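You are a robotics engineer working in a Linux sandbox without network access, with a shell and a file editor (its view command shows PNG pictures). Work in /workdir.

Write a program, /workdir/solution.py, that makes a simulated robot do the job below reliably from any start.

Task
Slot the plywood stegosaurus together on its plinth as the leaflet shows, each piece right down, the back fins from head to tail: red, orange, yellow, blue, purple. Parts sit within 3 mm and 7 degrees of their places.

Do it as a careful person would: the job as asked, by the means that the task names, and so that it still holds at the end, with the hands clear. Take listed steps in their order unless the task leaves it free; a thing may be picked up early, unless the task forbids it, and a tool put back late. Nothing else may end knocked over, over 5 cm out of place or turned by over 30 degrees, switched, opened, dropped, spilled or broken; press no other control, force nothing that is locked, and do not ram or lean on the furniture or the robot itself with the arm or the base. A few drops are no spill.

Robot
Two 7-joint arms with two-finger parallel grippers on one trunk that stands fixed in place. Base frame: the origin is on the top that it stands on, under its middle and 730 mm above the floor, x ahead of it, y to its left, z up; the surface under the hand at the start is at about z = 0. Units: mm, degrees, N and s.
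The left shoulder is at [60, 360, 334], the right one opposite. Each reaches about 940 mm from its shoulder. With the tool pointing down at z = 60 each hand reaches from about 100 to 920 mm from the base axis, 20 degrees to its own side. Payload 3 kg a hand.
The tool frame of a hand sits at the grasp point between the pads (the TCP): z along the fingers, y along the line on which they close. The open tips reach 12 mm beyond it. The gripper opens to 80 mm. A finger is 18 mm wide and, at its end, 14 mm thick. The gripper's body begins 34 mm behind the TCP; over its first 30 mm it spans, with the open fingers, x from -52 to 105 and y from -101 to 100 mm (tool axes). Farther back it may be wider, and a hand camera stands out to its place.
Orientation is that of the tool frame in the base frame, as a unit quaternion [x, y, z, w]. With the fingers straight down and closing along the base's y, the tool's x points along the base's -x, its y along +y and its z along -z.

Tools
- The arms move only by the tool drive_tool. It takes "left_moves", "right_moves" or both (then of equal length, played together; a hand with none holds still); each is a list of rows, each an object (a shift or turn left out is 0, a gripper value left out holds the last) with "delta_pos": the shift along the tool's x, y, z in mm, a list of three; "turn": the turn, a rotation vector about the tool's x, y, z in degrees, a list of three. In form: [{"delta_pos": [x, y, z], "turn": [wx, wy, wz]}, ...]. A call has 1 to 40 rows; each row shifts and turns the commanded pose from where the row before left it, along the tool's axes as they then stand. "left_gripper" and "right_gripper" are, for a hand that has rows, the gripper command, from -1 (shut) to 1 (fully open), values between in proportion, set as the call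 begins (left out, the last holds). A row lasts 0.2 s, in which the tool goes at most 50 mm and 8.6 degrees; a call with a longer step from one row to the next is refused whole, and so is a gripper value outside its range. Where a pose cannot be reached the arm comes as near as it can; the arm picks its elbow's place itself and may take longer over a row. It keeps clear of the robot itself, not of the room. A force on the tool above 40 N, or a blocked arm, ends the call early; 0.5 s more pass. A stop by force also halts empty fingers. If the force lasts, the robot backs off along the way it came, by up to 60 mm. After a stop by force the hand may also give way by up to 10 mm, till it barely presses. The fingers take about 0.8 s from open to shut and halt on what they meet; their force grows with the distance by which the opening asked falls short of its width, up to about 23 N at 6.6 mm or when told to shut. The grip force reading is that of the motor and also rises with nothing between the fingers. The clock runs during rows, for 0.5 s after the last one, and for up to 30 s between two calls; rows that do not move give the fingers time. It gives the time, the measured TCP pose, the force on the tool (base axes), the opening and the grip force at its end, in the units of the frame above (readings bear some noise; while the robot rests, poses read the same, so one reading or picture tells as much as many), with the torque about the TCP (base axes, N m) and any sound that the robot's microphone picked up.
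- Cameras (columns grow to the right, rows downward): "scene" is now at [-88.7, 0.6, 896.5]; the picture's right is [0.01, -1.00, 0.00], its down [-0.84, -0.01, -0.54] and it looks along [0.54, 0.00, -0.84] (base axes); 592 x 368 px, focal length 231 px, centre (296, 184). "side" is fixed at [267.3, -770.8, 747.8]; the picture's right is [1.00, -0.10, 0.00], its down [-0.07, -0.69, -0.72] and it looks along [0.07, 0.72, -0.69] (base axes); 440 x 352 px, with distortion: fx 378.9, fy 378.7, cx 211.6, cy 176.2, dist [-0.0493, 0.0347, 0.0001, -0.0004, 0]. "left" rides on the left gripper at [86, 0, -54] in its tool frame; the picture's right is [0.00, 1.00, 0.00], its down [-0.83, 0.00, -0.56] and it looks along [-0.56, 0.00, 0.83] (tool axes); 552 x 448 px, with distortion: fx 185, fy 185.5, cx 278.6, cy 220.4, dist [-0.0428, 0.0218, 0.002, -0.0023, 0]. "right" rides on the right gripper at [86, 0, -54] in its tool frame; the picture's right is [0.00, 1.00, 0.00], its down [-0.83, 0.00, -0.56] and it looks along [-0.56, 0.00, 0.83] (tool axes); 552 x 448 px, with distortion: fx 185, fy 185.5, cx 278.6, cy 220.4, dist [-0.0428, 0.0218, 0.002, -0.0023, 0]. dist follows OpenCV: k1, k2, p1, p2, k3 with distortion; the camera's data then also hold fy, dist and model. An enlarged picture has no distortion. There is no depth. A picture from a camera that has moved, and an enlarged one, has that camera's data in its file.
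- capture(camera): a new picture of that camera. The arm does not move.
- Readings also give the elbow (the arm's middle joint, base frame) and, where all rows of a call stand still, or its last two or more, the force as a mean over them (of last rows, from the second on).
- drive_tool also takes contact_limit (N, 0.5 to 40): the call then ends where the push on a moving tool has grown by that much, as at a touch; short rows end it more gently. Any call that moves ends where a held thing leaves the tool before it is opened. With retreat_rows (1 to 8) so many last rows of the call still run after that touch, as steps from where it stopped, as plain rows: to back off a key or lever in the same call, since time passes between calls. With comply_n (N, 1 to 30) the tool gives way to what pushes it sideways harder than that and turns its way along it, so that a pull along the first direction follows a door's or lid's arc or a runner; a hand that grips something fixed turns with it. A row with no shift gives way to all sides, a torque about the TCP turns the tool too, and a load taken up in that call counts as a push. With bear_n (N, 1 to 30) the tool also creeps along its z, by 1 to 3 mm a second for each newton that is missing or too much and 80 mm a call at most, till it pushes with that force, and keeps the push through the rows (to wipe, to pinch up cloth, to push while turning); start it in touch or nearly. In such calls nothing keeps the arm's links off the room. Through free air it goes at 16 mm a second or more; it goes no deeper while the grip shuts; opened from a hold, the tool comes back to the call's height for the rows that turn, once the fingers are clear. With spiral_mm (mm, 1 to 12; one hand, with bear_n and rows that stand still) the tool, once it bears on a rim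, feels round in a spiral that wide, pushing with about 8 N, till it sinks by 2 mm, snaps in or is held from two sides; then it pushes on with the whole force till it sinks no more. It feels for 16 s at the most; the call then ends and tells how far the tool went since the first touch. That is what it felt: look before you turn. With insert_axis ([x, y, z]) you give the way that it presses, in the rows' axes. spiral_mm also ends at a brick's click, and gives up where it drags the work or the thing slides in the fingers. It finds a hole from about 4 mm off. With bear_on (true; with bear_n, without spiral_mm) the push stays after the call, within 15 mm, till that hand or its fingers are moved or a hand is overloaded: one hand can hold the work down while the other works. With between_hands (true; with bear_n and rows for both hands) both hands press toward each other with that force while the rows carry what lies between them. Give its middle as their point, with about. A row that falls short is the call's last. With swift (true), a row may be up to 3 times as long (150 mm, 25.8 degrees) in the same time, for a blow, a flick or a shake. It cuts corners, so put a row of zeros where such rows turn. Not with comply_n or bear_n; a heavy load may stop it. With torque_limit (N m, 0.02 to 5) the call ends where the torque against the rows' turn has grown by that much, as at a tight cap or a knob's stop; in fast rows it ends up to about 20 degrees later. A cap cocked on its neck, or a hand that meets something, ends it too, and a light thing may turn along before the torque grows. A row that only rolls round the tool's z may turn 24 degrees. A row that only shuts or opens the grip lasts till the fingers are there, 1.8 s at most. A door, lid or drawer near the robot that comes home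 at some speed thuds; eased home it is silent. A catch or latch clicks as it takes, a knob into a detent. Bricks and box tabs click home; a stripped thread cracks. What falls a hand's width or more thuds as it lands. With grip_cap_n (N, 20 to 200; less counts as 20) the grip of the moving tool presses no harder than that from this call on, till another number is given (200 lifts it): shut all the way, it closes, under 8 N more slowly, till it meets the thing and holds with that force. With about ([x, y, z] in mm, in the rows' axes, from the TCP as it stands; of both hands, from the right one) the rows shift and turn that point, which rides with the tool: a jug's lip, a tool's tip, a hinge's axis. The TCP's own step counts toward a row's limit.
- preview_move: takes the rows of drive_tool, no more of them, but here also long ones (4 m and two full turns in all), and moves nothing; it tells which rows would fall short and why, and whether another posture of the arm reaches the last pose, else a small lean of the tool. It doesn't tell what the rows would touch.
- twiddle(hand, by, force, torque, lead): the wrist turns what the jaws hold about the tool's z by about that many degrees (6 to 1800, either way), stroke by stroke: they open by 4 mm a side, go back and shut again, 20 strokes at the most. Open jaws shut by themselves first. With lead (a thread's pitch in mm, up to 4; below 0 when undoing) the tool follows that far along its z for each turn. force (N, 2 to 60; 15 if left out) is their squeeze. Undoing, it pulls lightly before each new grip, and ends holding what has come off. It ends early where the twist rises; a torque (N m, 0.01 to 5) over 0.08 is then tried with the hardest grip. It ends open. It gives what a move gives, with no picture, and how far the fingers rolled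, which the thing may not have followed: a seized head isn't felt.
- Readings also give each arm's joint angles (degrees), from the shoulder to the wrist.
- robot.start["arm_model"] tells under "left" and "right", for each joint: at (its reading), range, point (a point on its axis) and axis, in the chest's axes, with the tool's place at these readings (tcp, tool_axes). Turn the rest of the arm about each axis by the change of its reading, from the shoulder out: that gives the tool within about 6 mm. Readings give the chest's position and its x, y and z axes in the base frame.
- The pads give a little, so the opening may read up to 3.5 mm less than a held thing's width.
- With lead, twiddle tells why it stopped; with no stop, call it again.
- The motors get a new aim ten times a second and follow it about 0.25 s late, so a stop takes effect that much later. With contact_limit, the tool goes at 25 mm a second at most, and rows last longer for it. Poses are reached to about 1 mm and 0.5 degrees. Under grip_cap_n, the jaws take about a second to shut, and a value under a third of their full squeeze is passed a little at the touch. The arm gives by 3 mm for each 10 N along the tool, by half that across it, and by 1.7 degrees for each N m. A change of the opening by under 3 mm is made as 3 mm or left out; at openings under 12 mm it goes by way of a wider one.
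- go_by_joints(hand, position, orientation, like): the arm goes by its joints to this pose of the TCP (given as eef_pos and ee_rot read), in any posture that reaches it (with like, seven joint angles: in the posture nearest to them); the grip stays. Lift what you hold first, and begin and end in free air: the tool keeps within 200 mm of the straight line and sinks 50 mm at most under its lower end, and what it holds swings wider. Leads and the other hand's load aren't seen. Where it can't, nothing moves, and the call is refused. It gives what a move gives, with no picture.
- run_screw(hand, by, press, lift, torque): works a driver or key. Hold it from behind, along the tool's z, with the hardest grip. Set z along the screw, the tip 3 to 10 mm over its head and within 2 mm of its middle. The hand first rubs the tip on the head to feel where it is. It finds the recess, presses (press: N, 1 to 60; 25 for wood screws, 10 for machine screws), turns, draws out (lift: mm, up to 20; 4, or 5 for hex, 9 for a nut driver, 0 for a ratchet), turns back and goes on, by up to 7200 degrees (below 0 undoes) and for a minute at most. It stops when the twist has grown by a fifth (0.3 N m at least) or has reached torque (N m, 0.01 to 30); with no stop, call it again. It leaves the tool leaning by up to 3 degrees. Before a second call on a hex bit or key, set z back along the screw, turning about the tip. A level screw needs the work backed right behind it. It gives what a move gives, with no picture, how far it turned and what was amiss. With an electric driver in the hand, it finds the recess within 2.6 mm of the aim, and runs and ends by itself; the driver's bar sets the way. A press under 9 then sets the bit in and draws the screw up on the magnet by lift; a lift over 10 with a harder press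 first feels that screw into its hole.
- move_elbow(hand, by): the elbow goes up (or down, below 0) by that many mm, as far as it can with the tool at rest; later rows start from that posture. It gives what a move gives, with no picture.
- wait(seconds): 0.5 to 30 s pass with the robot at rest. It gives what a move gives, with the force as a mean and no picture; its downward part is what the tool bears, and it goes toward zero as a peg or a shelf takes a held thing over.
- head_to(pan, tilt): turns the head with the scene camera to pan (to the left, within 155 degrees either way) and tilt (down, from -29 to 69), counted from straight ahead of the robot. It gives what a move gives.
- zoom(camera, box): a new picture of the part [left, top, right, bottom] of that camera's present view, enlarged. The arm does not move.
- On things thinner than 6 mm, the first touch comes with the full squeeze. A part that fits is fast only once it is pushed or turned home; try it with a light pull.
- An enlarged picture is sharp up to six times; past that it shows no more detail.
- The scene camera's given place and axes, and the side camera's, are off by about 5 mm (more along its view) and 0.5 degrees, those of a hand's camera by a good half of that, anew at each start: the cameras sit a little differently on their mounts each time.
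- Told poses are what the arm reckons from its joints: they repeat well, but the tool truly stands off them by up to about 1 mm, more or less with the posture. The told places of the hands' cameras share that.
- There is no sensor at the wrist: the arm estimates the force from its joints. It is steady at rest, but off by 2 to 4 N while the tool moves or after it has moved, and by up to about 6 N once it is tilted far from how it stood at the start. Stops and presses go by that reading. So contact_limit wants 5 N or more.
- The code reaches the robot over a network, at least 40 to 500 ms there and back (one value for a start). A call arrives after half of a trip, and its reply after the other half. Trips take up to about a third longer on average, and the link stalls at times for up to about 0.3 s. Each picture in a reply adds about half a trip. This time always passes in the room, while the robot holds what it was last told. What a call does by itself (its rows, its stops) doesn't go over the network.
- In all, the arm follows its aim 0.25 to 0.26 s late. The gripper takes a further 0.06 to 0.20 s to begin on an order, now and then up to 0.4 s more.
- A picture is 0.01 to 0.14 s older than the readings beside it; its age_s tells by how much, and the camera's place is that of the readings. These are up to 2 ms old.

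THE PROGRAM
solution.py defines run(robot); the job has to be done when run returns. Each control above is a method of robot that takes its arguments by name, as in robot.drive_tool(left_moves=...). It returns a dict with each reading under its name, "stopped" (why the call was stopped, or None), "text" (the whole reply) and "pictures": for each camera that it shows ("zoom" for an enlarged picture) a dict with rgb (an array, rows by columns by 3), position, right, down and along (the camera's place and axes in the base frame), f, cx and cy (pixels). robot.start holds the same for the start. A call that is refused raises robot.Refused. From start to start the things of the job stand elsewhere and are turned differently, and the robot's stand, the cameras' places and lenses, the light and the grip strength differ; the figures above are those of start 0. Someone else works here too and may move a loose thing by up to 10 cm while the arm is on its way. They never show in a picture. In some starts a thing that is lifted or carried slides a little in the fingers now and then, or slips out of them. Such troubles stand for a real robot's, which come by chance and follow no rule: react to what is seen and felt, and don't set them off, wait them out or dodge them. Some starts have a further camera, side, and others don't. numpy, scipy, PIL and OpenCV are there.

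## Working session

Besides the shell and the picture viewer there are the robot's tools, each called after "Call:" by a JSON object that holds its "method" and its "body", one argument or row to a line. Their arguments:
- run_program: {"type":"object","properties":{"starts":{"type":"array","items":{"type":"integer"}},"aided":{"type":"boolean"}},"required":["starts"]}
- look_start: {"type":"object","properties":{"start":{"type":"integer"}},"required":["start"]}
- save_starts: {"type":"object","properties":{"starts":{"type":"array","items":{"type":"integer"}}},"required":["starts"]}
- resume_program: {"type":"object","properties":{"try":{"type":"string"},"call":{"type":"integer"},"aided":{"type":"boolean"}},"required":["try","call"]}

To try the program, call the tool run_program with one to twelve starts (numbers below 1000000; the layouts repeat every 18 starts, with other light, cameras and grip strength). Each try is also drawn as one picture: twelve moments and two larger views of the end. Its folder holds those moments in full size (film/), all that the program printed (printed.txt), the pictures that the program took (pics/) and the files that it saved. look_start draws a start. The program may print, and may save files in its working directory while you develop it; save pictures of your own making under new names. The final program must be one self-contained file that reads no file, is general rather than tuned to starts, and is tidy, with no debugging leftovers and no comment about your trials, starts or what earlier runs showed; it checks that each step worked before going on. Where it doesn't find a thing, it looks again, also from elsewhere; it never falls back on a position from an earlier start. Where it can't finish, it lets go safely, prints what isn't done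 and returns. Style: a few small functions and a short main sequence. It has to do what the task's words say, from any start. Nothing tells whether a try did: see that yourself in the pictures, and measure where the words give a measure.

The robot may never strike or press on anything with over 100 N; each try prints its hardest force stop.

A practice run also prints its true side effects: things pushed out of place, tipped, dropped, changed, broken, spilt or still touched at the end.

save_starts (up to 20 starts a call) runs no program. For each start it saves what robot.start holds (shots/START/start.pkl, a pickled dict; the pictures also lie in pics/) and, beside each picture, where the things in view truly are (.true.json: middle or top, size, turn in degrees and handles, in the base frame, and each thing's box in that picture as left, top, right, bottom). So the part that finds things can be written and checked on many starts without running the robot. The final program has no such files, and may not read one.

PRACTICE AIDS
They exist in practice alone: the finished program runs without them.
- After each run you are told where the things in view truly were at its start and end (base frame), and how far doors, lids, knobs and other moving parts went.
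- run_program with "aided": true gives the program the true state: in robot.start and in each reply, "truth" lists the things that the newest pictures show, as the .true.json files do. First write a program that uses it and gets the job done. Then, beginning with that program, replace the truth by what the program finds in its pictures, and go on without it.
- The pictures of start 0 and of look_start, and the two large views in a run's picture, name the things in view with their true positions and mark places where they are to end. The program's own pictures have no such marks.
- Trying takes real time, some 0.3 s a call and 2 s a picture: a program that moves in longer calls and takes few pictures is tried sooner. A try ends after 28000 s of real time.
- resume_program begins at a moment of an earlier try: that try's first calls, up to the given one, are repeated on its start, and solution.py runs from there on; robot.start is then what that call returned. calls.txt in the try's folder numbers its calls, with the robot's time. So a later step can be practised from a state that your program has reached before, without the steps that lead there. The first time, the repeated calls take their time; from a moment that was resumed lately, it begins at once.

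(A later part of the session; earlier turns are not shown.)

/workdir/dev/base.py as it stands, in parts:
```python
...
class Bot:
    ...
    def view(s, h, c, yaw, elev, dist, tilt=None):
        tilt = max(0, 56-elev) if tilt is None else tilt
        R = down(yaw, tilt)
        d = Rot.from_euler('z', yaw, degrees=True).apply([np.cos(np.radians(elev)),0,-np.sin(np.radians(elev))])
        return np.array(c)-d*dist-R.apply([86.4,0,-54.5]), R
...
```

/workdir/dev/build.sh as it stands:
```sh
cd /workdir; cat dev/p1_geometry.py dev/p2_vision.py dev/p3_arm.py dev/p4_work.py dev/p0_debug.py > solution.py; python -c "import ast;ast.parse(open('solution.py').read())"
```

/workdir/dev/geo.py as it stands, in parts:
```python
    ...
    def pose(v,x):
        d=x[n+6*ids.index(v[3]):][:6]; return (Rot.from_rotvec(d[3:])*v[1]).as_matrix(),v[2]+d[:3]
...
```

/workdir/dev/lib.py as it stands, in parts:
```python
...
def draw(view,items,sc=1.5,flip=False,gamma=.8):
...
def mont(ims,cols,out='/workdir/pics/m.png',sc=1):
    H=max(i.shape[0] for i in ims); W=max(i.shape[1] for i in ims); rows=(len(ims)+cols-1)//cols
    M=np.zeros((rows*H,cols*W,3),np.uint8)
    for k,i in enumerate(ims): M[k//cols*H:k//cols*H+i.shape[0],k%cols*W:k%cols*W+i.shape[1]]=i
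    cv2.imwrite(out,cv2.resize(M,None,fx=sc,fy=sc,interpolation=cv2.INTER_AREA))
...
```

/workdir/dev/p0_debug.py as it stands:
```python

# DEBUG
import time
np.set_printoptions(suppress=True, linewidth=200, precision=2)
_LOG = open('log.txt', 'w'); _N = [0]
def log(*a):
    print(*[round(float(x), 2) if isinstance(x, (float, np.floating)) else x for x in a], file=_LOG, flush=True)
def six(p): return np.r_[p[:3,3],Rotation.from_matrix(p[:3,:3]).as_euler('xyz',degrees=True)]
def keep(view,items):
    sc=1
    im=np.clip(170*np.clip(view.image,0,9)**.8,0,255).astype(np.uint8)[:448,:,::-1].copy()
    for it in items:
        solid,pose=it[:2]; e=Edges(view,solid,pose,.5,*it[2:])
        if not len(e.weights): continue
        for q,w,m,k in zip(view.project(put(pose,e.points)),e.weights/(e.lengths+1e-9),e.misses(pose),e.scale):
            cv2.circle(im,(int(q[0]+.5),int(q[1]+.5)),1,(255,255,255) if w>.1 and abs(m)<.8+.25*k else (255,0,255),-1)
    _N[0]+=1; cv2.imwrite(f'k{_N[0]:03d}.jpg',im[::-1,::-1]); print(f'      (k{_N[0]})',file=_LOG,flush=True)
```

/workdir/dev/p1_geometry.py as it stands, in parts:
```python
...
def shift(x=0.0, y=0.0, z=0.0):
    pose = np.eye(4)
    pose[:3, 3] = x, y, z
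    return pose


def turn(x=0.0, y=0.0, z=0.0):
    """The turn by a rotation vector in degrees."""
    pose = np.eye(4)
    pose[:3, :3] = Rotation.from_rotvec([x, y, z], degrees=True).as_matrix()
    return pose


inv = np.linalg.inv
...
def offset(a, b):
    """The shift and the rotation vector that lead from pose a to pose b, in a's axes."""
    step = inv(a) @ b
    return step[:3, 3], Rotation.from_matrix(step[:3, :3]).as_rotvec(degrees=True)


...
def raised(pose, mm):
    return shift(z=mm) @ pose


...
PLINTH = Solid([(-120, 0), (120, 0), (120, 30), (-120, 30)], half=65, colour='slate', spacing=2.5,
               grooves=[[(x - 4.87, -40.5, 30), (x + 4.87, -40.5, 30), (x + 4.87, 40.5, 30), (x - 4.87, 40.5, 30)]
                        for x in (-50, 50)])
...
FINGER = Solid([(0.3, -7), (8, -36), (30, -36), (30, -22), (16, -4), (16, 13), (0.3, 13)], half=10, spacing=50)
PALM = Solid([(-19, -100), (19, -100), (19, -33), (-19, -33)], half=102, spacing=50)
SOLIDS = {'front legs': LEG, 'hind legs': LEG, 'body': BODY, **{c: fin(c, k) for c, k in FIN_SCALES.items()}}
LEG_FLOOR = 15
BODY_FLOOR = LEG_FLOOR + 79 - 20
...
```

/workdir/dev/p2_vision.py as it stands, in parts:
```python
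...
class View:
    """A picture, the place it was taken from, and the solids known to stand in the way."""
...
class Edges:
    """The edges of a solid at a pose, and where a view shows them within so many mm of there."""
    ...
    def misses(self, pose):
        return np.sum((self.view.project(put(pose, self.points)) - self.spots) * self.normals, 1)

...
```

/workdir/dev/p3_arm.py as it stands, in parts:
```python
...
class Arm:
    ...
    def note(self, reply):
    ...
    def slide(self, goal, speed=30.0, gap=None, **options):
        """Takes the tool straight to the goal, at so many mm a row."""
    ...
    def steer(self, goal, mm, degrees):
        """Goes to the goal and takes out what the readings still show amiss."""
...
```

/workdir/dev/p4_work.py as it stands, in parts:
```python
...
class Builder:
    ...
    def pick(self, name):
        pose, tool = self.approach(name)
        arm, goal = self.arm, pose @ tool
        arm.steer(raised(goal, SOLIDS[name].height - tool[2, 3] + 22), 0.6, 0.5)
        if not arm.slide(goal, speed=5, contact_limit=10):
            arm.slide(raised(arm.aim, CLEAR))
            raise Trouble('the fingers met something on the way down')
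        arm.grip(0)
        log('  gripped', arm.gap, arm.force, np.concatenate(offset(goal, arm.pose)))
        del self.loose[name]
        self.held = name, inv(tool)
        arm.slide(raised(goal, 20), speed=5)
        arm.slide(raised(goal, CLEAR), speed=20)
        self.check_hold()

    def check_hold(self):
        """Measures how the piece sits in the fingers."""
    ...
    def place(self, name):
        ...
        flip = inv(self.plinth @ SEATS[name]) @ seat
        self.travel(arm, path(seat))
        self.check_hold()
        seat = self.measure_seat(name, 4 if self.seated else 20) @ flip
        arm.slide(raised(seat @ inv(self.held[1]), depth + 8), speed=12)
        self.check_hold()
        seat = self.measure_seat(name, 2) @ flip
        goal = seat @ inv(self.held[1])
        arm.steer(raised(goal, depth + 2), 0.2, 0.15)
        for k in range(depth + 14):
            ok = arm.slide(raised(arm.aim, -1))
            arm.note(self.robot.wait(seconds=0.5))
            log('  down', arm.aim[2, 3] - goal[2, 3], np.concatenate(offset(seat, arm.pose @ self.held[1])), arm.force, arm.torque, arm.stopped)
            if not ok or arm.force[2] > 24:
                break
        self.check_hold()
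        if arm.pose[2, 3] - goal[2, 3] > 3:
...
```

```bash
cd /workdir; R=runs/008_start0; sed -n '/choose body/,$p' $R/log.txt | grep -v '(k' | grep -v steer | awk '/down/{n++; if (($2>8 && n%6!=0) || ($2<-3 && n%3!=0) || ($2<=8 && $2>3 && n%2)) next} {print}' | cut -c1-150 | sed 's/  */ /g'
```

```text
choose body 1.08 right [416.64 0.45 10.59 -0.38 0.22 -83.26] [ 0. 0. 63. 180. 0. 0.]
travel right [372.39 -5.01 193.88] cost 1.08 route 0.0 [ 54.95 -0.14 -6.37 141.63 0.63 38.65 -48.66]
 seen green [423.75 17.02 12.56 0.15 -0.05 96.52] 0.75
choose body 1.62 right [423.75 17.02 12.56 0.15 -0.05 96.52] [ 0. 0. 63. 180. 0. 180.]
travel right [379.22 11.87 195.68] cost 1.62 route 0.0 [ 56.53 2.2 -7.17 138.31 0.65 39.58 -47.67]
 seen green [423.88 16.87 12.3 -0.17 0. -83.51] 0.99
choose body 1.65 right [423.88 16.87 12.3 -0.17 0. -83.51] [ 0. 0. 63. 180. 0. 0.]
travel right [379.36 11.8 195.43] cost 1.65 route 0.0 [ 56.37 2.25 -7.03 138.28 0.62 39.61 -47.62]
 seen green [423.88 16.97 12.24 -0.18 0.07 -83.49] 1.0
 close [423.75 17.23 12.57 -0.21 0.03 -83.51] 1.0 [-0.27 -0.11 0.34 -0.03 -0.05 -0.01]
 gripped 9.0 [-0.5 0.8 0.9] [-0.56 -0.18 -0.43 -0.03 -0.07 -0.15]
 hold [ 2.68 -0.13 -0.58 -0.03 -0.11 -0.08] 1.0 0.61 0.63 9.0
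travel right [289.66 -47.64 207.75] cost 0.0 route 0.0 [ 51.46 -15.86 2.38 156.75 0.94 38.96 -36.96]
 hold [-0.01 0.02 0.03 0.01 -0. -0.01] 0.99 0.68 0.68 9.0
 seat [288.28 -48.85 0.1 -0.01 -0.14 -90.09] 0.73
 hold [-0.01 0.06 0.02 0.04 0.01 -0.01] 1.0 0.67 0.67 9.0
 seat [288.41 -49.19 0.08 0.01 -0.01 -90.13] 0.89
 down 36.01 [ 0.2 -0.45 36.18 0. -0.1 -0.14] [ 0.3 0.9 -2. ] [-0.2 0. 0.17] None
 down 30.01 [ 0.19 -0.55 30.58 0. -0.1 -0.14] [ 0.2 1.1 -1.7] [-0.12 -0.02 0.14] None
 down 24.01 [ 0.09 0.44 24.38 0. -0.1 -0.14] [ 0.4 0.6 -1.3] [-0.08 -0.04 0.02] None
 down 18.01 [-0.41 -0.36 17.58 0. -0.1 -0.14] [ 0.6 0.4 -1. ] [-0.1 -0.04 0.09] None
 down 12.01 [-0.31 0.24 11.88 0. -0.1 -0.14] [ 0.5 0.1 -0.9] [-0.05 0.02 0.09] None
 down 6.01 [-0.11 0.54 6.18 0. -0.1 -0.14] [ 0.6 0.6 -0.9] [-0.1 0.06 0.05] None
 down 4.01 [-0.31 0.34 4.58 0. -0.1 -0.14] [ 0.9 0.2 -0.7] [-0.09 -0.01 0.02] None
 down 2.01 [-0.11 0.44 1.98 0. -0.1 -0.14] [ 0.8 -0.1 -1. ] [-0.03 -0.14 0.14] None
 down 1.01 [-0.29 0.54 1.88 0. 0.07 -0.05] [ 0.6 -0.6 2.8] [ 0. -0.17 0.17] None
 down 0.01 [-0.29 0.54 1.88 0. 0.07 -0.05] [ 0.6 -0.7 2.7] [ 0.01 -0.18 0.17] None
 down -0.99 [-0.3 0.43 1.88 0.08 -0.02 -0.05] [ 2. -1.5 5.3] [-0.04 -0.17 0.18] None
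 down -1.99 [-0.49 0.64 1.88 0. 0.07 -0.05] [-0.6 -2.5 8.5] [ 0. -0.08 0.11] None
 down -2.99 [-0.69 0.54 1.88 0. 0.07 -0.05] [ 0.9 -3. 10.9] [-0.04 -0.09 0.11] None
 down -5.99 [-1.3 0.83 1.88 0.08 -0.02 -0.14] [-0.5 -3. 18.1] [-0.07 -0.05 0.09] None
 down -8.99 [-2.08 0.92 -0.53 0.08 0.15 -0.14] [-1. -2.6 19.2] [-0.06 -0.05 0.05] None
 down -11.99 [-2.59 1.72 -4.43 0.08 0.15 -0.14] [-0.9 -2.1 18.7] [0.02 0. 0.04] None
 hold [ 1.28 -0.05 6.14 -0.04 -0.27 0.01] 0.98 0.64 0.64 9.0
 seated [-0.08 0.14 1.54 -0.1 0.02 -0.15] 1.0
choose red 0.0 right [ 311.18 -308.6 11.92 0.28 0.81 15.54] [ 20. 0. 40.6 180. -30. 180. ]
travel right [ 319. -259.93 172.45] cost 0.0 route 0.0 [ 21.17 -11.53 -1.52 156.06 2.29 66.21 2.65]
 seen red [ 320.41 -294.83 11.64 0.08 0.35 16.59] 0.82
 close [ 320.77 -294.45 11.68 -0.05 -0.03 16.7 ] 1.0 [ 0.45 0.27 0.04 -0.13 -0.37 0.11]
 gripped 9.0 [ 0. -0.2 0.1] [ 0.06 0.16 -0.21 -0.13 -0.1 0.1 ]
 hold [-0.53 -0.01 0.67 -0.05 0.55 -0.08] 0.98 0.8 0.8 9.0
travel right [308.71 34.79 234.21] cost 0.0 route 0.02 [ 34.36 4.45 15.53 127.52 22.48 69.51 38.15]
 hold [ 0.01 -0.02 0.07 -0.03 -0.03 -0.01] 0.98 0.79 0.79 9.0
 seat [289.49 -50.57 0.79 -0.04 -0.12 -90.26] 0.99
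 hold [ 0. -0. 0.04 0. -0.01 0.01] 0.98 0.79 0.79 9.0
 seat [289.37 -50.84 1.31 -0.09 -0.1 -90.26] 0.97
 down 26.13 [ 0.02 0.12 25.93 0.12 -0.14 -0.32] [ 0.9 -0.4 -0.5] [0.01 0.1 0.14] None
 down 20.13 [ 0.03 0.14 19.53 0.12 -0.14 -0.32] [ 0.5 0.3 -0.4] [ 0.11 -0.02 0.11] None
 down 14.13 [ 0.04 0.45 13.63 0.12 -0.14 -0.32] [ 0.5 0.2 -0.4] [0.05 0. 0.12] None
 down 8.13 [ 0.05 0.66 7.53 0.12 -0.14 -0.32] [ 0.3 -0.1 0. ] [0.08 0.04 0.2 ] None
 down 6.13 [-0.15 0.56 5.33 0.12 -0.14 -0.32] [-0.1 -0.2 0.2] [0.17 0.01 0.11] None
 down 4.13 [-0.05 0.76 3.23 0.12 -0.14 -0.32] [ 0.4 -0.1 -0.1] [ 0.15 -0.05 -0.01] None
 down 2.13 [-0.14 0.77 1.33 0.12 -0.14 -0.32] [ 0.2 -0.5 0. ] [ 0.19 -0.23 0.12] None
 down 1.13 [-0.14 0.67 0.33 0.12 -0.14 -0.32] [ 0.3 -0.2 0.8] [ 0.13 -0.13 0.16] None
 down 0.13 [-0.02 0.77 -0.03 0.12 -0.03 -0.32] [ 0.4 -0.1 2.5] [ 0.12 -0.07 0.11] None
 down -0.87 [ 0.38 0.66 -0.43 0.23 -0.03 -0.35] [0.2 0.9 4.9] [0.22 0.02 0.08] None
 down -1.87 [ 0.28 0.87 -0.83 0.12 -0.03 -0.32] [0.2 1.3 5.9] [0.14 0.05 0. ] None
 down -2.87 [ 0.18 1.06 -0.93 0.23 -0.03 -0.35] [0.9 1.7 7.9] [0.13 0.03 0.01] None
 down -3.87 [ 0.91 1.36 -1.29 0.23 0.08 -0.35] [0.4 2.2 9.8] [0.18 0.12 0.02] None
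 down -6.87 [ 1.8 2.07 -1.99 0.23 0.08 -0.35] [ 1. 3.4 14.8] [-0.03 0.17 0.1 ] None
 down -9.87 [ 2.46 2.81 -3.17 0.09 -0.14 -0.43] [ 2.5 3.5 19.9] [-0.08 0.09 0.04] None
 hold [-3.72 -0.2 5.15 -0.2 5.17 0.14] 0.98 0.78 0.78 9.0
 seated [-0.33 -0.13 -0.85 0.04 -0.06 0.05] 1.0
choose orange 0.0 right [ 348.62 -436.21 11.91 -0.78 1.24 15.68] [ 20. 0. 44. 180. -30. 180.]
travel right [ 356.45 -386.65 174.86] cost 0.0 route 0.0 [ -7.44 -9.19 7.4 153.2 -8.49 66.18 -10.39]
 seen orange [ 358.72 -420.96 12.14 -0. 0.08 16.63] 0.96
 close [ 358.7 -420.57 11.89 -0.05 0.09 16.68] 0.98 [ 0.09 0.38 -0.25 -0.05 0.01 0.05]
 gripped 9.0 [-0.5 0.4 0.8] [ 0.23 -0.53 -0.27 0.11 -0.09 0.03]
 hold [-0.07 -0.01 0.41 -0.08 0.39 -0.09] 0.98 0.75 0.75 9.0
travel right [308.24 -7.23 237.81] cost 0.0 route 0.22 [ -5.69 -1.32 52. 133.1 23.32 70.81 33.85]
 hold [ 0.04 0.01 0.02 0.01 -0.03 -0.01] 0.98 0.67 0.67 9.0
 seat [289.11 -51.11 0.89 0. -0.14 -90.2 ] 0.98
 hold [-0.02 0.01 0.03 0.01 0.02 0. ] 0.98 0.68 0.68 9.0
 seat [289.13 -50.92 1.17 -0.02 -0.14 -90.19] 0.95
 down 27.56 [-0.41 -0.08 27.96 -0.15 0.01 -0.32] [-0.5 0.9 -0.8] [ 0.06 -0.07 0.1 ] None
 down 21.56 [-0.31 -0.17 21.56 -0.15 0.01 -0.32] [-0.9 1.2 -0.1] [-0.01 -0.11 0. ] None
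 down 15.56 [-0.11 0.05 15.46 -0.15 0.01 -0.32] [-0.4 1.2 -0.9] [-0.15 -0.12 0.24] None
 down 9.56 [-0.2 -0.04 9.16 -0.15 0.01 -0.32] [-0.6 0.9 -0.2] [ 0.01 -0.07 0.11] None
 down 7.56 [-0.1 0.07 7.26 -0.15 0.01 -0.32] [ 0. 1.3 -0.6] [-0.04 -0.1 0.14] None
 down 5.56 [-0.4 0.37 4.96 -0.15 0.01 -0.32] [-0.4 1.1 -0.4] [ 0.1 -0.15 0.09] None
 down 3.56 [-0.2 0.18 2.86 -0.15 0.01 -0.32] [-0.7 1.2 -0.6] [ 0.07 -0.02 0.19] None
 down 2.56 [-0.2 0.18 1.86 -0.15 0.01 -0.32] [-0.7 1.1 -0.9] [-0.01 -0.08 0.19] None
 down 1.56 [ 0.1 0.18 1.36 -0.15 0.01 -0.32] [-0.6 1. -1.3] [ 0.01 -0.05 0.13] None
 down 0.56 [ 0.2 0.18 0.66 -0.15 0.01 -0.32] [-0.4 1. 0.3] [ 0.04 -0.06 0.12] None
 down -0.44 [ 0.29 0.19 0.71 -0.26 0.15 -0.29] [-0.6 0.9 2.1] [ 0.05 -0.01 0.12] None
 down -1.44 [ 0.31 0.79 0.65 -0.26 0.26 -0.29] [-1.2 0.6 4.8] [-0.02 0.01 0.18] None
 down -2.44 [ 0.39 0.39 0.51 -0.15 0.15 -0.32] [-0.3 1.2 7.5] [-0.01 -0.01 0.16] None
 down -5.44 [ 1.69 0.69 -0.89 -0.15 0.15 -0.32] [ 1.2 0.8 12.1] [-0.03 0.18 0.11] None
 down -8.44 [ 3.1 0.68 -1.93 -0.01 0.01 -0.24] [ 2.5 0.4 17.3] [-0.02 0.14 0.1 ] None
 down -11.44 [ 3.38 1.49 -5.87 -0.01 -0.1 -0.24] [ 4.2 0.1 16.7] [-0.02 0.03 0.24] None
 hold [-4.33 -0.14 6.6 -0.14 4.32 0.1 ] 0.99 0.68 0.68 9.0
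 seated [-0.08 0.97 -0.39 0.07 0.09 0.08] 0.99
choose yellow 0.0 right [ 323.41 -351.67 11.99 -0.5 1.49 15.84] [ 20. 0. 44. 180. -30. 180.]
travel right [ 331.35 -302.24 175.06] cost 0.0 route 0.15 [ -3.95 -11.98 17.59 155.52 1.4 67.36 -4.35]
 seen yellow [ 332.98 -336.41 12.22 0.06 0.22 16.66] 1.0
 close [ 333.2 -336.39 12.2 -0.02 0.03 16.71] 0.99 [ 0.21 -0.04 -0.01 -0.08 -0.19 0.06]
 gripped 8.8 [-0.3 1.1 0.5] [ 0.06 -0.05 -0.55 -0.18 -0.07 -0.12]
 hold [-0.22 0.03 0.11 -0.05 0.23 -0.1 ] 0.99 0.63 0.63 9.0
travel right [308.42 -49.24 262.24] cost 0.0 route 0.0 [ -5.66 -11.06 46.89 136.34 26.95 77.52 26.93]
 hold [ 0.07 -0.03 -0.01 -0.02 -0.06 0.01] 0.99 0.58 0.58 9.0
 seat [289.07 -50.49 0.97 -0.03 -0.14 -90.12] 0.99
 hold [-0.01 -0.01 0. -0.01 0.01 0. ] 0.98 0.59 0.59 9.0
 seat [289.03 -50.49 0.93 -0.02 -0.09 -90.12] 0.89
 down 29.96 [-0.18 0.25 30.04 -0.02 0.07 -0.08] [-0.4 0.5 -0.1] [ 0.06 -0.04 0.01] None
 down 23.96 [-0.08 0.16 24.24 -0.02 0.07 -0.08] [-0.3 1.1 0. ] [ 0.02 -0.25 0.25] None
 down 17.96 [-0.28 0.27 17.64 -0.02 0.07 -0.08] [-0.1 0.6 0.7] [ 0.08 -0.08 0.21] None
 down 11.96 [-0.27 -0.62 11.64 -0.02 0.07 -0.08] [0.2 1.4 0.4] [ 0.04 -0.1 0.23] None
 down 7.96 [-0.27 -0.61 7.24 -0.02 0.07 -0.08] [-0.2 0.7 -0.1] [ 0.03 -0.16 0.17] None
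 down 5.96 [-0.17 -0.31 5.64 -0.02 0.07 -0.08] [-0.4 0.5 0.2] [ 0.12 -0.13 0.06] None
 down 3.96 [-0.17 -0.31 3.54 -0.02 0.07 -0.08] [ 0. 0.5 -0.2] [ 0.02 -0.02 -0.02] None
 down 2.96 [-0.17 -0.31 2.84 -0.02 0.07 -0.08] [ 0.1 0.4 -0.3] [ 0.04 -0.01 0.01] None
 down 1.96 [-0.27 -0.3 1.64 -0.02 0.07 -0.08] [ 0.1 0.5 -0.1] [ 0.11 -0.03 0.01] None
 down 0.96 [-0.07 -0.2 1.04 -0.02 0.07 -0.08] [0. 0.4 1.9] [0.1 0.04 0.07] None
 down -0.04 [ 0.05 -0.2 1.08 -0.02 0.18 -0.08] [-0.3 0.2 3.8] [0.09 0.08 0.07] None
 down -1.04 [ 0.56 -0. 0.61 -0.02 0.29 -0.08] [-0.7 -0.1 6.8] [0.1 0.19 0.12] None
 down -2.04 [ 0.74 0.2 0.48 -0.02 0.18 -0.08] [ 0.2 -0.3 9.4] [0.09 0.19 0.13] None
 down -3.04 [ 0.94 0.4 0.08 -0.02 0.18 -0.08] [ 0.6 -0.7 11.6] [0.06 0.19 0.19] None
 down -6.04 [ 2.73 0.4 -0.96 0.09 0.07 -0.11] [ 2.6 -0.2 16.7] [0.11 0.09 0.06] None
 down -9.04 [ 4.02 0.41 -1.95 0.09 -0.18 -0.11] [ 3.5 -0.4 22.1] [0.01 0.02 0.2 ] None
 down -12.04 [ 3.22 0.61 -6.5 0.09 -0.04 -0.11] [ 2.6 0.4 16.9] [0.14 0.09 0.15] None
 hold [-3.64 -0.1 7.96 -0.1 4.08 0.07] 0.99 0.6 0.6 9.0
 seated [-0.04 -0.01 0.17 -0.01 0.2 0.04] 0.99
choose blue 0.0 right [ 298.22 -266.64 11.92 -0.03 1.42 15.86] [ 20. 0. 44. 180. -30. 180.]
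travel right [ 306.2 -217.57 175.39] cost 0.0 route 0.15 [ -6.31 -12.72 33.87 154.47 12.66 68.16 1.01]
 seen blue [ 307.69 -252.47 12.17 0.06 0.06 16.61] 0.99
 close [ 307.94 -252.22 11.99 -0.05 0.11 16.69] 0.99 [ 0.31 0.17 -0.18 -0.11 0.06 0.07]
 gripped 9.0 [0.1 1. 1.1] [ 0.25 -0.37 -0.26 -0.11 -0.14 -0.02]
 hold [ 0.04 0.01 0.4 -0.06 0.11 -0.09] 0.99 0.66 0.66 9.0
travel right [308.17 -91.23 275.43] cost 0.0 route 0.0 [ 5.64 -15.45 31.31 140.1 24.64 80.32 24.17]
 hold [ 0.01 -0.02 0.1 -0.02 0. -0.01] 0.98 0.74 0.74 9.0
 seat [288.87 -50.55 0.89 -0.05 -0.15 -90.13] 0.94
 hold [-0.01 0.02 -0.04 0.01 0.01 0.01] 0.99 0.74 0.75 9.0
 seat [289.12 -50.34 1.01 -0.02 -0.1 -90.11] 0.99
 down 25.77 [ 0.3 -0.54 25.9 0.17 -0.1 0.1 ] [0.1 0.5 0.2] [ 0.11 -0.07 0.12] None
 down 19.77 [ 0.4 -0.93 19.6 0.17 -0.1 0.1 ] [ 0.2 0.5 -0.3] [ 0.06 -0.03 0.13] None
 down 13.77 [ 0.4 -0.53 13.51 0.29 -0.1 0.08] [-0.3 0.6 0. ] [ 0.12 -0.03 0.07] None
 down 7.77 [ 0.21 -0.56 7.91 -0.22 -0.1 -0.03] [-0.6 0.2 0.3] [ 0.16 -0.21 0.16] None
 down 5.77 [ 0.51 -0.67 5.31 -0.3 -0.1 0.11] [-1.2 -0.1 0.3] [ 0.1 -0.27 0.22] None
 down 3.77 [ 0.41 -0.57 3.21 -0.3 -0.1 0.11] [-1.2 0. 0. ] [ 0.08 -0.21 0.15] None
 down 2.77 [ 0.61 -0.66 2.31 -0.3 -0.1 0.11] [-0.9 -0.1 0.2] [ 0.03 -0.12 0.23] None
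 down 1.77 [ 0.41 -0.56 1.11 -0.3 -0.1 0.11] [-1. -0.3 0. ] [ 0.1 -0.14 0.14] None
 down 0.77 [ 0.53 -0.56 0.54 -0.3 0.01 0.11] [-1. -0.3 1.8] [ 0.14 -0.11 0.11] None
 down -0.23 [ 0.53 -0.46 0.54 -0.3 0.01 0.11] [-0.9 -0.2 3.2] [ 0.09 -0.09 0.06] None
 down -1.23 [ 0.32 -0.17 0.54 -0.19 0.01 0.08] [-0.4 -0.4 6.1] [ 0.11 -0.07 0.06] None
 down -2.23 [ 0.96 -0.36 0.22 -0.19 0.23 0.08] [-1.1 -0.8 9.1] [0.1 0.06 0.11] None
 down -4.23 [ 1.55 0.34 -0.43 0. 0.37 -0.09] [ 0.2 -0.7 11.1] [0.07 0.07 0.04] None
 down -7.23 [ 3.13 0.05 -1.55 0. 0.01 -0.09] [ 2.2 0. 16.3] [0.07 0.03 0.07] None
 down -10.23 [ 3.03 0.45 -4.45 0. 0.01 -0.09] [ 3.1 -0.7 16.2] [0.07 0.03 0.05] None
 hold [-4.03 -0. 6.81 -0. 4.59 0.01] 1.0 0.76 0.76 9.0
 seated [ 0.17 -0.18 -0.18 -0.05 -0.01 -0.04] 0.93
choose purple 9.74 right [ 337.05 -394.19 11.94 -1.09 0.43 16.01] [ 22. 0. 45. 180. -55. 180.]
travel right [ 345.87 -343.97 175.91] cost 9.74 route 0.0 [ 5.14 6.99 3.1 138.99 -7.26 89.22 -3.14]
 seen purple [ 336.07 -393.44 11.9 -0.23 1.25 15.92] 0.87
choose purple 10.97 right [ 336.07 -393.44 11.9 -0.23 1.25 15.92] [ 22. 0. 45. 180. -55. 180.]
travel right [ 345.77 -343.69 176.23] cost 10.97 route 0.0 [ 3.71 7.58 4.35 138.43 -7.02 90.05 -3.74]
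 seen purple [ 336.03 -393.37 11.91 -0.15 1.24 15.88] 0.87
choose purple 10.98 right [ 336.03 -393.37 11.91 -0.15 1.24 15.88] [ 22. 0. 45. 180. -55. 180.]
travel right [ 345.77 -343.69 176.31] cost 10.98 route 0.0 [ 3.66 7.57 4.36 138.43 -6.97 90.06 -3.8 ]
 seen purple [ 336.01 -393.39 11.92 -0.19 1.26 15.92] 0.87
choose purple 10.99 right [ 336.01 -393.39 11.92 -0.19 1.26 15.92] [ 22. 0. 45. 180. -55. 180.]
travel right [ 345.73 -343.67 176.28] cost 10.99 route 0.0 [ 3.68 7.58 4.37 138.43 -7. 90.07 -3.78]
```

View /workdir/runs/008_start0/film.png

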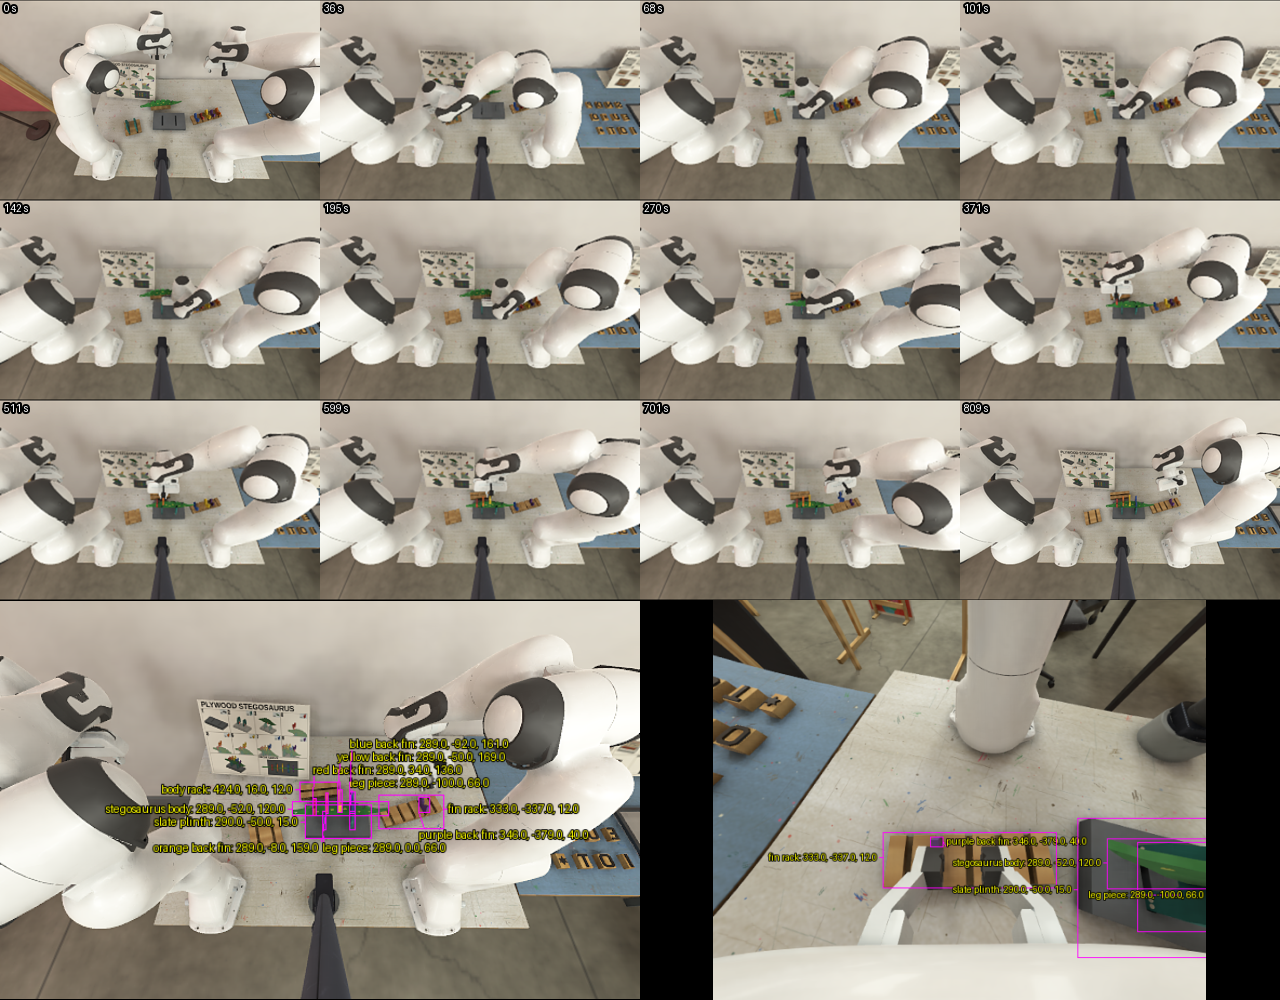

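```bash
cd /workdir; python - <<'E'
s=open('dev/p1_geometry.py').read().replace("LEG_FLOOR = 15","LEG_FLOOR = 16"); open('dev/p1_geometry.py','w').write(s)
s=open('dev/p0_debug.py').read()
s=s.replace("    _N[0]+=1;","    _N[0]+=1\n    if _RAW: pickle.dump(dict(picture=view.picture,white=view.white,pose=view.pose,blockers=[(_name(s),p) for s,p in view.blockers],items=[(_name(i[0]),*i[1:]) for i in items]),open(f'k{_N[0]:03d}.pkl','wb'))\n   ")
s=s.replace("import time","import time,pickle\n_RAW=True\ndef _name(s): return next(k for k,v in {**SOLIDS,'plinth':PLINTH,'finger':FINGER,'palm':PALM}.items() if v is s)\n_init=View.__init__\ndef _i(self,picture,white,*a):\n    self.picture={k:v for k,v in picture.items()}; self.white=white; _init(self,picture,white,*a)\nView.__init__=_i")
open('dev/p0_debug.py','w').write(s)
E
cp dev/p4_work.py dev/p4_exp.py; python - <<'E'
s=open('/workdir/dev/p4_exp.py').read()
a=s.index("        arm.steer(raised(goal, depth + 2), 0.2, 0.15)"); b=s.index("        self.check_hold()\n        if arm.pose[2, 3] - goal")
s=s[:a]+'''        def st(tag): log('   ', tag, np.concatenate(offset(seat, arm.pose @ self.held[1])), arm.force, (arm.stopped or '')[:20])
        for dx, dy, dyaw in [(0,0,0),(0, .8, 0), (0, -.8, 0), (0, 1.5, 0), (0,-2.5,0), (1.2, 0, 0), (-1.2, 0, 0), (2.2,0,0), (0, 0, 1.2), (1,1,-1)]:
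            goal = seat @ shift(dx, dy) @ turn(z=dyaw) @ inv(self.held[1])
            arm.slide(raised(goal, depth + 6), speed=5); arm.slide(raised(goal, depth + 2), speed=2)
            log('TRY', dx, dy, dyaw); st('above')
            arm.slide(raised(goal, 4), speed=1, contact_limit=6); st('down')
            if arm.pose[2, 3] - goal[2, 3] > 7:
                r = self.robot.drive_tool(**{arm.hand + '_moves': [{'delta_pos': [0, 0, 0]}]}, bear_n=8, spiral_mm=3)
                arm.note(r); arm.aim = arm.pose; st('spiral'); log(r['text'][:400].split('clock')[0], r['clock'])
            arm.slide(raised(arm.aim, depth + 6 - (arm.pose[2, 3] - goal[2, 3])), speed=3)
            self.check_hold()
        raise SystemExit
'''+s[b:]
open('/workdir/dev/p4_exp.py','w').write(s)
E
cat dev/p1_geometry.py dev/p2_vision.py dev/p3_arm.py dev/p4_exp.py dev/p0_debug.py > solution.py
```

```text
(no output)
```

Call:
{"method": "run_program", "body": {
  "starts": [0],
  "aided": true
}}

```text
start 0: the program ran to its end; ended at 164 s after 98 calls; force stops 0; side effects: stego legs0 is still touched; picture: runs/009_start0/film.png
truly, at the start (base frame, mm): leg piece middle [231.0, 245.0, 62.0], turned 16.0 degrees; leg piece middle [246.0, 191.0, 62.0], turned 16.0 degrees; stegosaurus body middle [426.0, 14.0, 57.0], turned -83.0 degrees; red back fin middle [321.0, -295.0, 38.0], turned 17.0 degrees; orange back fin middle [359.0, -421.0, 42.0], turned 17.0 degrees; yellow back fin middle [333.0, -337.0, 46.0], turned 17.0 degrees; blue back fin middle [308.0, -252.0, 44.0], turned 17.0 degrees; purple back fin middle [346.0, -379.0, 40.0], turned 17.0 degrees; stegosaurus leaflet middle [597.0, 265.0, 133.0], turned -94.0 degrees; fin rack middle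 [333.0, -337.0, 12.0], turned -73.0 degrees; body rack middle [426.0, 16.0, 12.0], turned 7.0 degrees
truly, at the end (base frame, mm): leg piece middle [289.0, 0.0, 89.0], turned 0.0 degrees; leg piece middle [246.0, 191.0, 62.0], turned 16.0 degrees; stegosaurus body middle [426.0, 14.0, 57.0], turned -83.0 degrees; red back fin middle [321.0, -295.0, 38.0], turned 17.0 degrees; orange back fin middle [359.0, -421.0, 42.0], turned 17.0 degrees; yellow back fin middle [333.0, -337.0, 46.0], turned 17.0 degrees; blue back fin middle [308.0, -252.0, 44.0], turned 17.0 degrees; purple back fin middle [346.0, -379.0, 40.0], turned 17.0 degrees; slate plinth middle [290.0, -50.0, 15.0], turned -90.0 degrees; body rack middle [426.0, 16.0, 12.0], turned 7.0 degrees; leg rack middle [238.0, 218.0, 12.0], turned -74.0 degrees; fin rack middle [333.0, -337.0, 12.0], turned -73.0 degrees; stegosaurus leaflet middle [597.0, 265.0, 133.0], turned -94.0 degrees
```

```bash
cd /workdir; R=runs/009_start0; sed -n '/gripped/,$p' $R/log.txt | grep -v '(k' | sed 's/  */ /g' | cut -c1-330
```

```text
 gripped 9.0 [ 0.1 -0.2 0.2] [ 0.36 0.35 0.22 -0.03 0.16 0.21]
 hold [ 0.28 -0.02 0.25 -0.03 -0.36 -0.12] 1.0 0.65 0.65 9.0
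travel right [284.1 -14.77 211.74] cost 0.0 route 0.0 [ 53. -11.99 3.99 151.86 2.11 40.68 55.34]
 hold [ 0.4 0.07 -0.63 0.03 -0.79 0.06] 1.0 0.66 0.67 9.0
 seat [289.75 -50.51 0.1 -0.09 -0.01 -90.11] 0.85
 hold [-0.52 0.01 0.68 0. 0.8 0.01] 1.0 0.65 0.65 9.0
 seat [289.71 -50.2 0.19 0.01 0.04 -90.07] 0.94
TRY 0 0 0
 above [-0.09 0.17 17.07 0.19 0.13 0.13] [-1. -0.7 -0.8] 
 down [-0.19 0.16 4.67 0.19 0.13 0.25] [-0.9 -0.3 -0.5] 
 hold [ 0.04 -0.04 0.02 -0.01 -0.04 -0.03] 1.0 0.65 0.65 9.0
TRY 0 0.8 0
 above [-0.35 0.93 16.89 0.18 0.08 0.21] [ 0.3 0. -0.7] 
 down [-0.2 1.23 14.69 0.18 -0.03 0.21] [ 0.3 -0.3 0.1] stopped in row 5 (ri
 spiral [ 0.34 0.6 0.3 0.41 -0.14 -0.36] [-0.2 0.1 0.2] stopped in row 1 (ri
 64.3
 hold [-1.53 -0.04 -0.22 -0.06 1.1 0.07] 0.29 0.63 0.64 9.0
TRY 0 -0.8 0
 above [-0.14 -1.03 17.46 -0.22 0.03 -0.17] [ 0.5 -0.1 -0.3] 
 down [ 0.02 -0.94 14.56 -0.22 0.15 -0.17] [ 0.5 -0.1 0.6] stopped in row 6 (ri
 spiral [ 0.15 -0.36 -0.43 -1.03 -0.2 0.17] [ 0. 0.7 -0.6] stopped in row 1 (ri
 75.6
 hold [-0.42 0.13 1.05 0.13 0.16 -0.08] 1.0 0.65 0.66 9.0
TRY 0 1.5 0
 above [-0.47 2.17 16.9 0.14 -0.04 0.09] [-0.1 0. -1.4] 
 down [-0.37 2.27 14.8 0.14 -0.04 0.09] [-0.1 -0.1 -0.5] stopped in row 6 (ri
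 spiral [ 3.1 0.76 9.21 -1.01 0.3 -0.03] [ 0.5 -2.2 0.8] stopped in row 1 (ri
 92.0
 hold [-6.49 -0.36 1.57 -0.27 5.41 0. ] 1.0 0.59 0.63 9.0
TRY 0 -2.5 0
 above [-0.07 -1.05 17.3 0.23 -0.14 -0.12] [ 0.2 0.7 -1.1] 
 down [-0.03 -0.85 14.6 0.23 -0.25 -0.12] [ 0. 0.6 -0.5] stopped in row 6 (ri
 spiral [-0.24 0.24 0.4 -0.35 -0.25 -0.03] [-0.2 0.2 -1. ] stopped in row 1 (ri
 102.5
 hold [-0.51 0.12 0.79 0.15 0.66 -0.13] 1.0 0.63 0.63 9.0
TRY 1.2 0 0
 above [ 1.54 -0.42 16.89 -0.2 -0.16 -0.16] [ 0.4 0.8 -0.7] 
 down [ 1.58 -0.21 14.79 -0.19 -0.28 -0.28] [0.2 0.4 0.2] stopped in row 5 (ri
 spiral [-1.3 -0.12 7.19 0.4 -0.96 -0.47] [-0.6 0.7 0.3] stopped in row 1 (ri
 118.7
 hold [ 6.86 -0.06 -0.9 -0.03 -6.08 -0.03] 0.29 0.55 0.67 9.0
TRY -1.2 0 0
 above [-0.6 -0.66 16.58 0.21 0.07 -0.07] [ 1.1 0.1 -0.7] 
 down [-0.6 -0.36 14.98 0.21 0.07 -0.07] [0.8 0. 0.1] stopped in row 5 (ri
 spiral [-4.04 -0.59 8.38 -0.14 -0.39 0.05] [ 0.4 1.2 -1.8] stopped in row 1 (ri
 127.3
 hold [ 4.03 0.19 2.18 0.13 -2.89 0.01] 1.0 0.61 0.61 9.0
TRY 2.2 0 0
 above [ 3.27 0.59 17.68 -0.02 -0.07 -0.4 ] [ 0.3 -0.2 -1.2] 
 down [ 2.97 0.29 14.68 -0.02 -0.07 -0.4 ] [ 0. -0.5 -0.6] stopped in row 5 (ri
 spiral [ 0.5 -0.18 9. 0.1 -1.45 -0.28] [ 0.4 0.7 -0.4] stopped in row 1 (ri
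 139.4
 hold [ 8.36 -0.04 0.95 -0.06 -6.73 0.06] 1.0 0.6 0.6 9.0
TRY 0 0 1.2
 above [-0.07 0.32 16.85 0.24 -0.25 1.24] [ 0.6 0.1 -1.2] 
 down [ 0.53 0.59 14.65 0.12 -0.25 1.25] [ 0.5 -0.6 -0.8] stopped in row 5 (ri
 spiral [-0.34 0.29 0.66 1.16 -0.37 -0.21] [-0.7 -0.3 0.1] stopped in row 1 (ri
 151.2
 hold [-7.01 -0.18 -2.1 -0.18 4.88 0.17] 0.28 0.59 0.59 9.0
TRY 1 1 -1
 above [ 1.15 2.15 17.62 0.28 0.27 -0.77] [ 0.4 0.2 -1.2] 
 down [ 1.34 1.78 14.82 -0.19 0.27 -0.87] [ 0.6 0.2 -0.2] stopped in row 5 (ri
 spiral [-1.27 -0.73 8.92 -0.5 -1.68 -0.06] [ 0.9 -0.1 0.8] stopped in row 1 (ri
 162.5
 hold [ 3.71 0.26 3.21 0.26 -2.48 -0.16] 1.0 0.62 0.62 9.0
```

```bash
cd /workdir; cat >> dev/lib.py <<'E'
ALL={**SOLIDS,'plinth':PLINTH,'finger':FINGER,'palm':PALM}
def loadk(f):
    d=pickle.load(open(f,'rb')); return View(d['picture'],d['white'],d['pose'],[(ALL[n],p) for n,p in d['blockers']]),[(ALL[i[0]],*i[1:]) for i in d['items']]
E
cat > dev/t_k.py <<'E'
exec(open('dev/lib.py').read())
ims=[]
for k in (1,2,4,6):
    v,it=loadk(f'runs/009_start0/k{k:03d}.pkl'); S,p=it[0]
    e=Edges(v,S,p,.7); m=e.misses(p); cross=abs(e.points[:,1])<4.4
    print(k,'scale',v.focal)
    for key in sorted({(round(x,1),round(z,1)) for x,y,z in e.points[cross]}):
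        g=cross&(abs(e.points[:,0]-key[0])<.1)&(abs(e.points[:,2]-key[1])<.1); print('   ',key,'miss',m[g].mean().round(2),'w',e.weights[g].mean().round(2),e.outer[g][0],e.normals[g][0].round())
    print('    rims',[ (z,m[~cross&(abs(e.points[:,2]-z)<8)].mean().round(2)) for z in (8,24,40,56,72,88)])
    ims.append(draw(v,[],3,True)[:,620:1040]);ims.append(draw(v,it,3,True)[:,620:1040])
mont(ims[:4],4,sc=.9)
E
python dev/t_k.py | sed 's/np.float64//g'
```

```text
1 scale 302.9
    ((-40.0), (1.5)) miss 0.03 w 1.0 True [-0. -1.]
    ((-34.0), (80.0)) miss -0.58 w 0.0 False [-0. -1.]
    ((-22.0), (99.0)) miss -0.04 w 1.0 False [0. 1.]
    ((-6.8), (99.0)) miss 0.06 w 0.58 False [0. 1.]
    ((4.8), (96.0)) miss -0.52 w 0.04 False [-0. -1.]
    rims [(8, (-0.01)), (24, (0.02)), (40, (0.04)), (56, (-0.02)), (72, (0.03)), (88, (-0.12))]
2 scale 307.6
    ((-40.0), (1.5)) miss 0.07 w 0.84 True [-0. -1.]
    ((-34.0), (80.0)) miss 0.39 w 0.0 False [-0. -1.]
    ((-22.0), (99.0)) miss 0.27 w 0.0 False [0. 1.]
    ((-6.8), (99.0)) miss -0.78 w 0.0 False [0. 1.]
    ((4.8), (96.0)) miss -0.08 w 0.98 False [-0. -1.]
    rims [(8, (-0.36)), (24, (-0.13)), (40, (-0.08)), (56, (0.06)), (72, (0.07)), (88, (0.05))]
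4 scale 308.7
    ((-40.0), (1.5)) miss 0.1 w 1.0 True [-0. -1.]
    ((-34.0), (80.0)) miss -0.08 w 0.0 False [-0. -1.]
    ((-22.0), (99.0)) miss -0.14 w 1.0 False [0. 1.]
    ((-6.8), (99.0)) miss 0.14 w 0.89 False [0. 1.]
    ((4.8), (96.0)) miss -0.74 w 0.07 False [-0. -1.]
    rims [(8, (-0.26)), (24, (0.0)), (40, (-0.09)), (56, (-0.06)), (72, (-0.08)), (88, (-0.03))]
6 scale 307.6
    ((-40.0), (1.5)) miss 0.09 w 1.0 True [-0. -1.]
    ((-34.0), (80.0)) miss -1.18 w 0.0 False [-0. -1.]
    ((-22.0), (99.0)) miss -0.1 w 1.0 False [0. 1.]
    ((-6.8), (99.0)) miss 0.24 w 0.87 False [0. 1.]
    ((4.8), (96.0)) miss -0.19 w 0.0 False [-0. -1.]
    rims [(8, (-0.15)), (24, (-0.04)), (40, (-0.1)), (56, (-0.04)), (72, (-0.07)), (88, (-0.03))]
```

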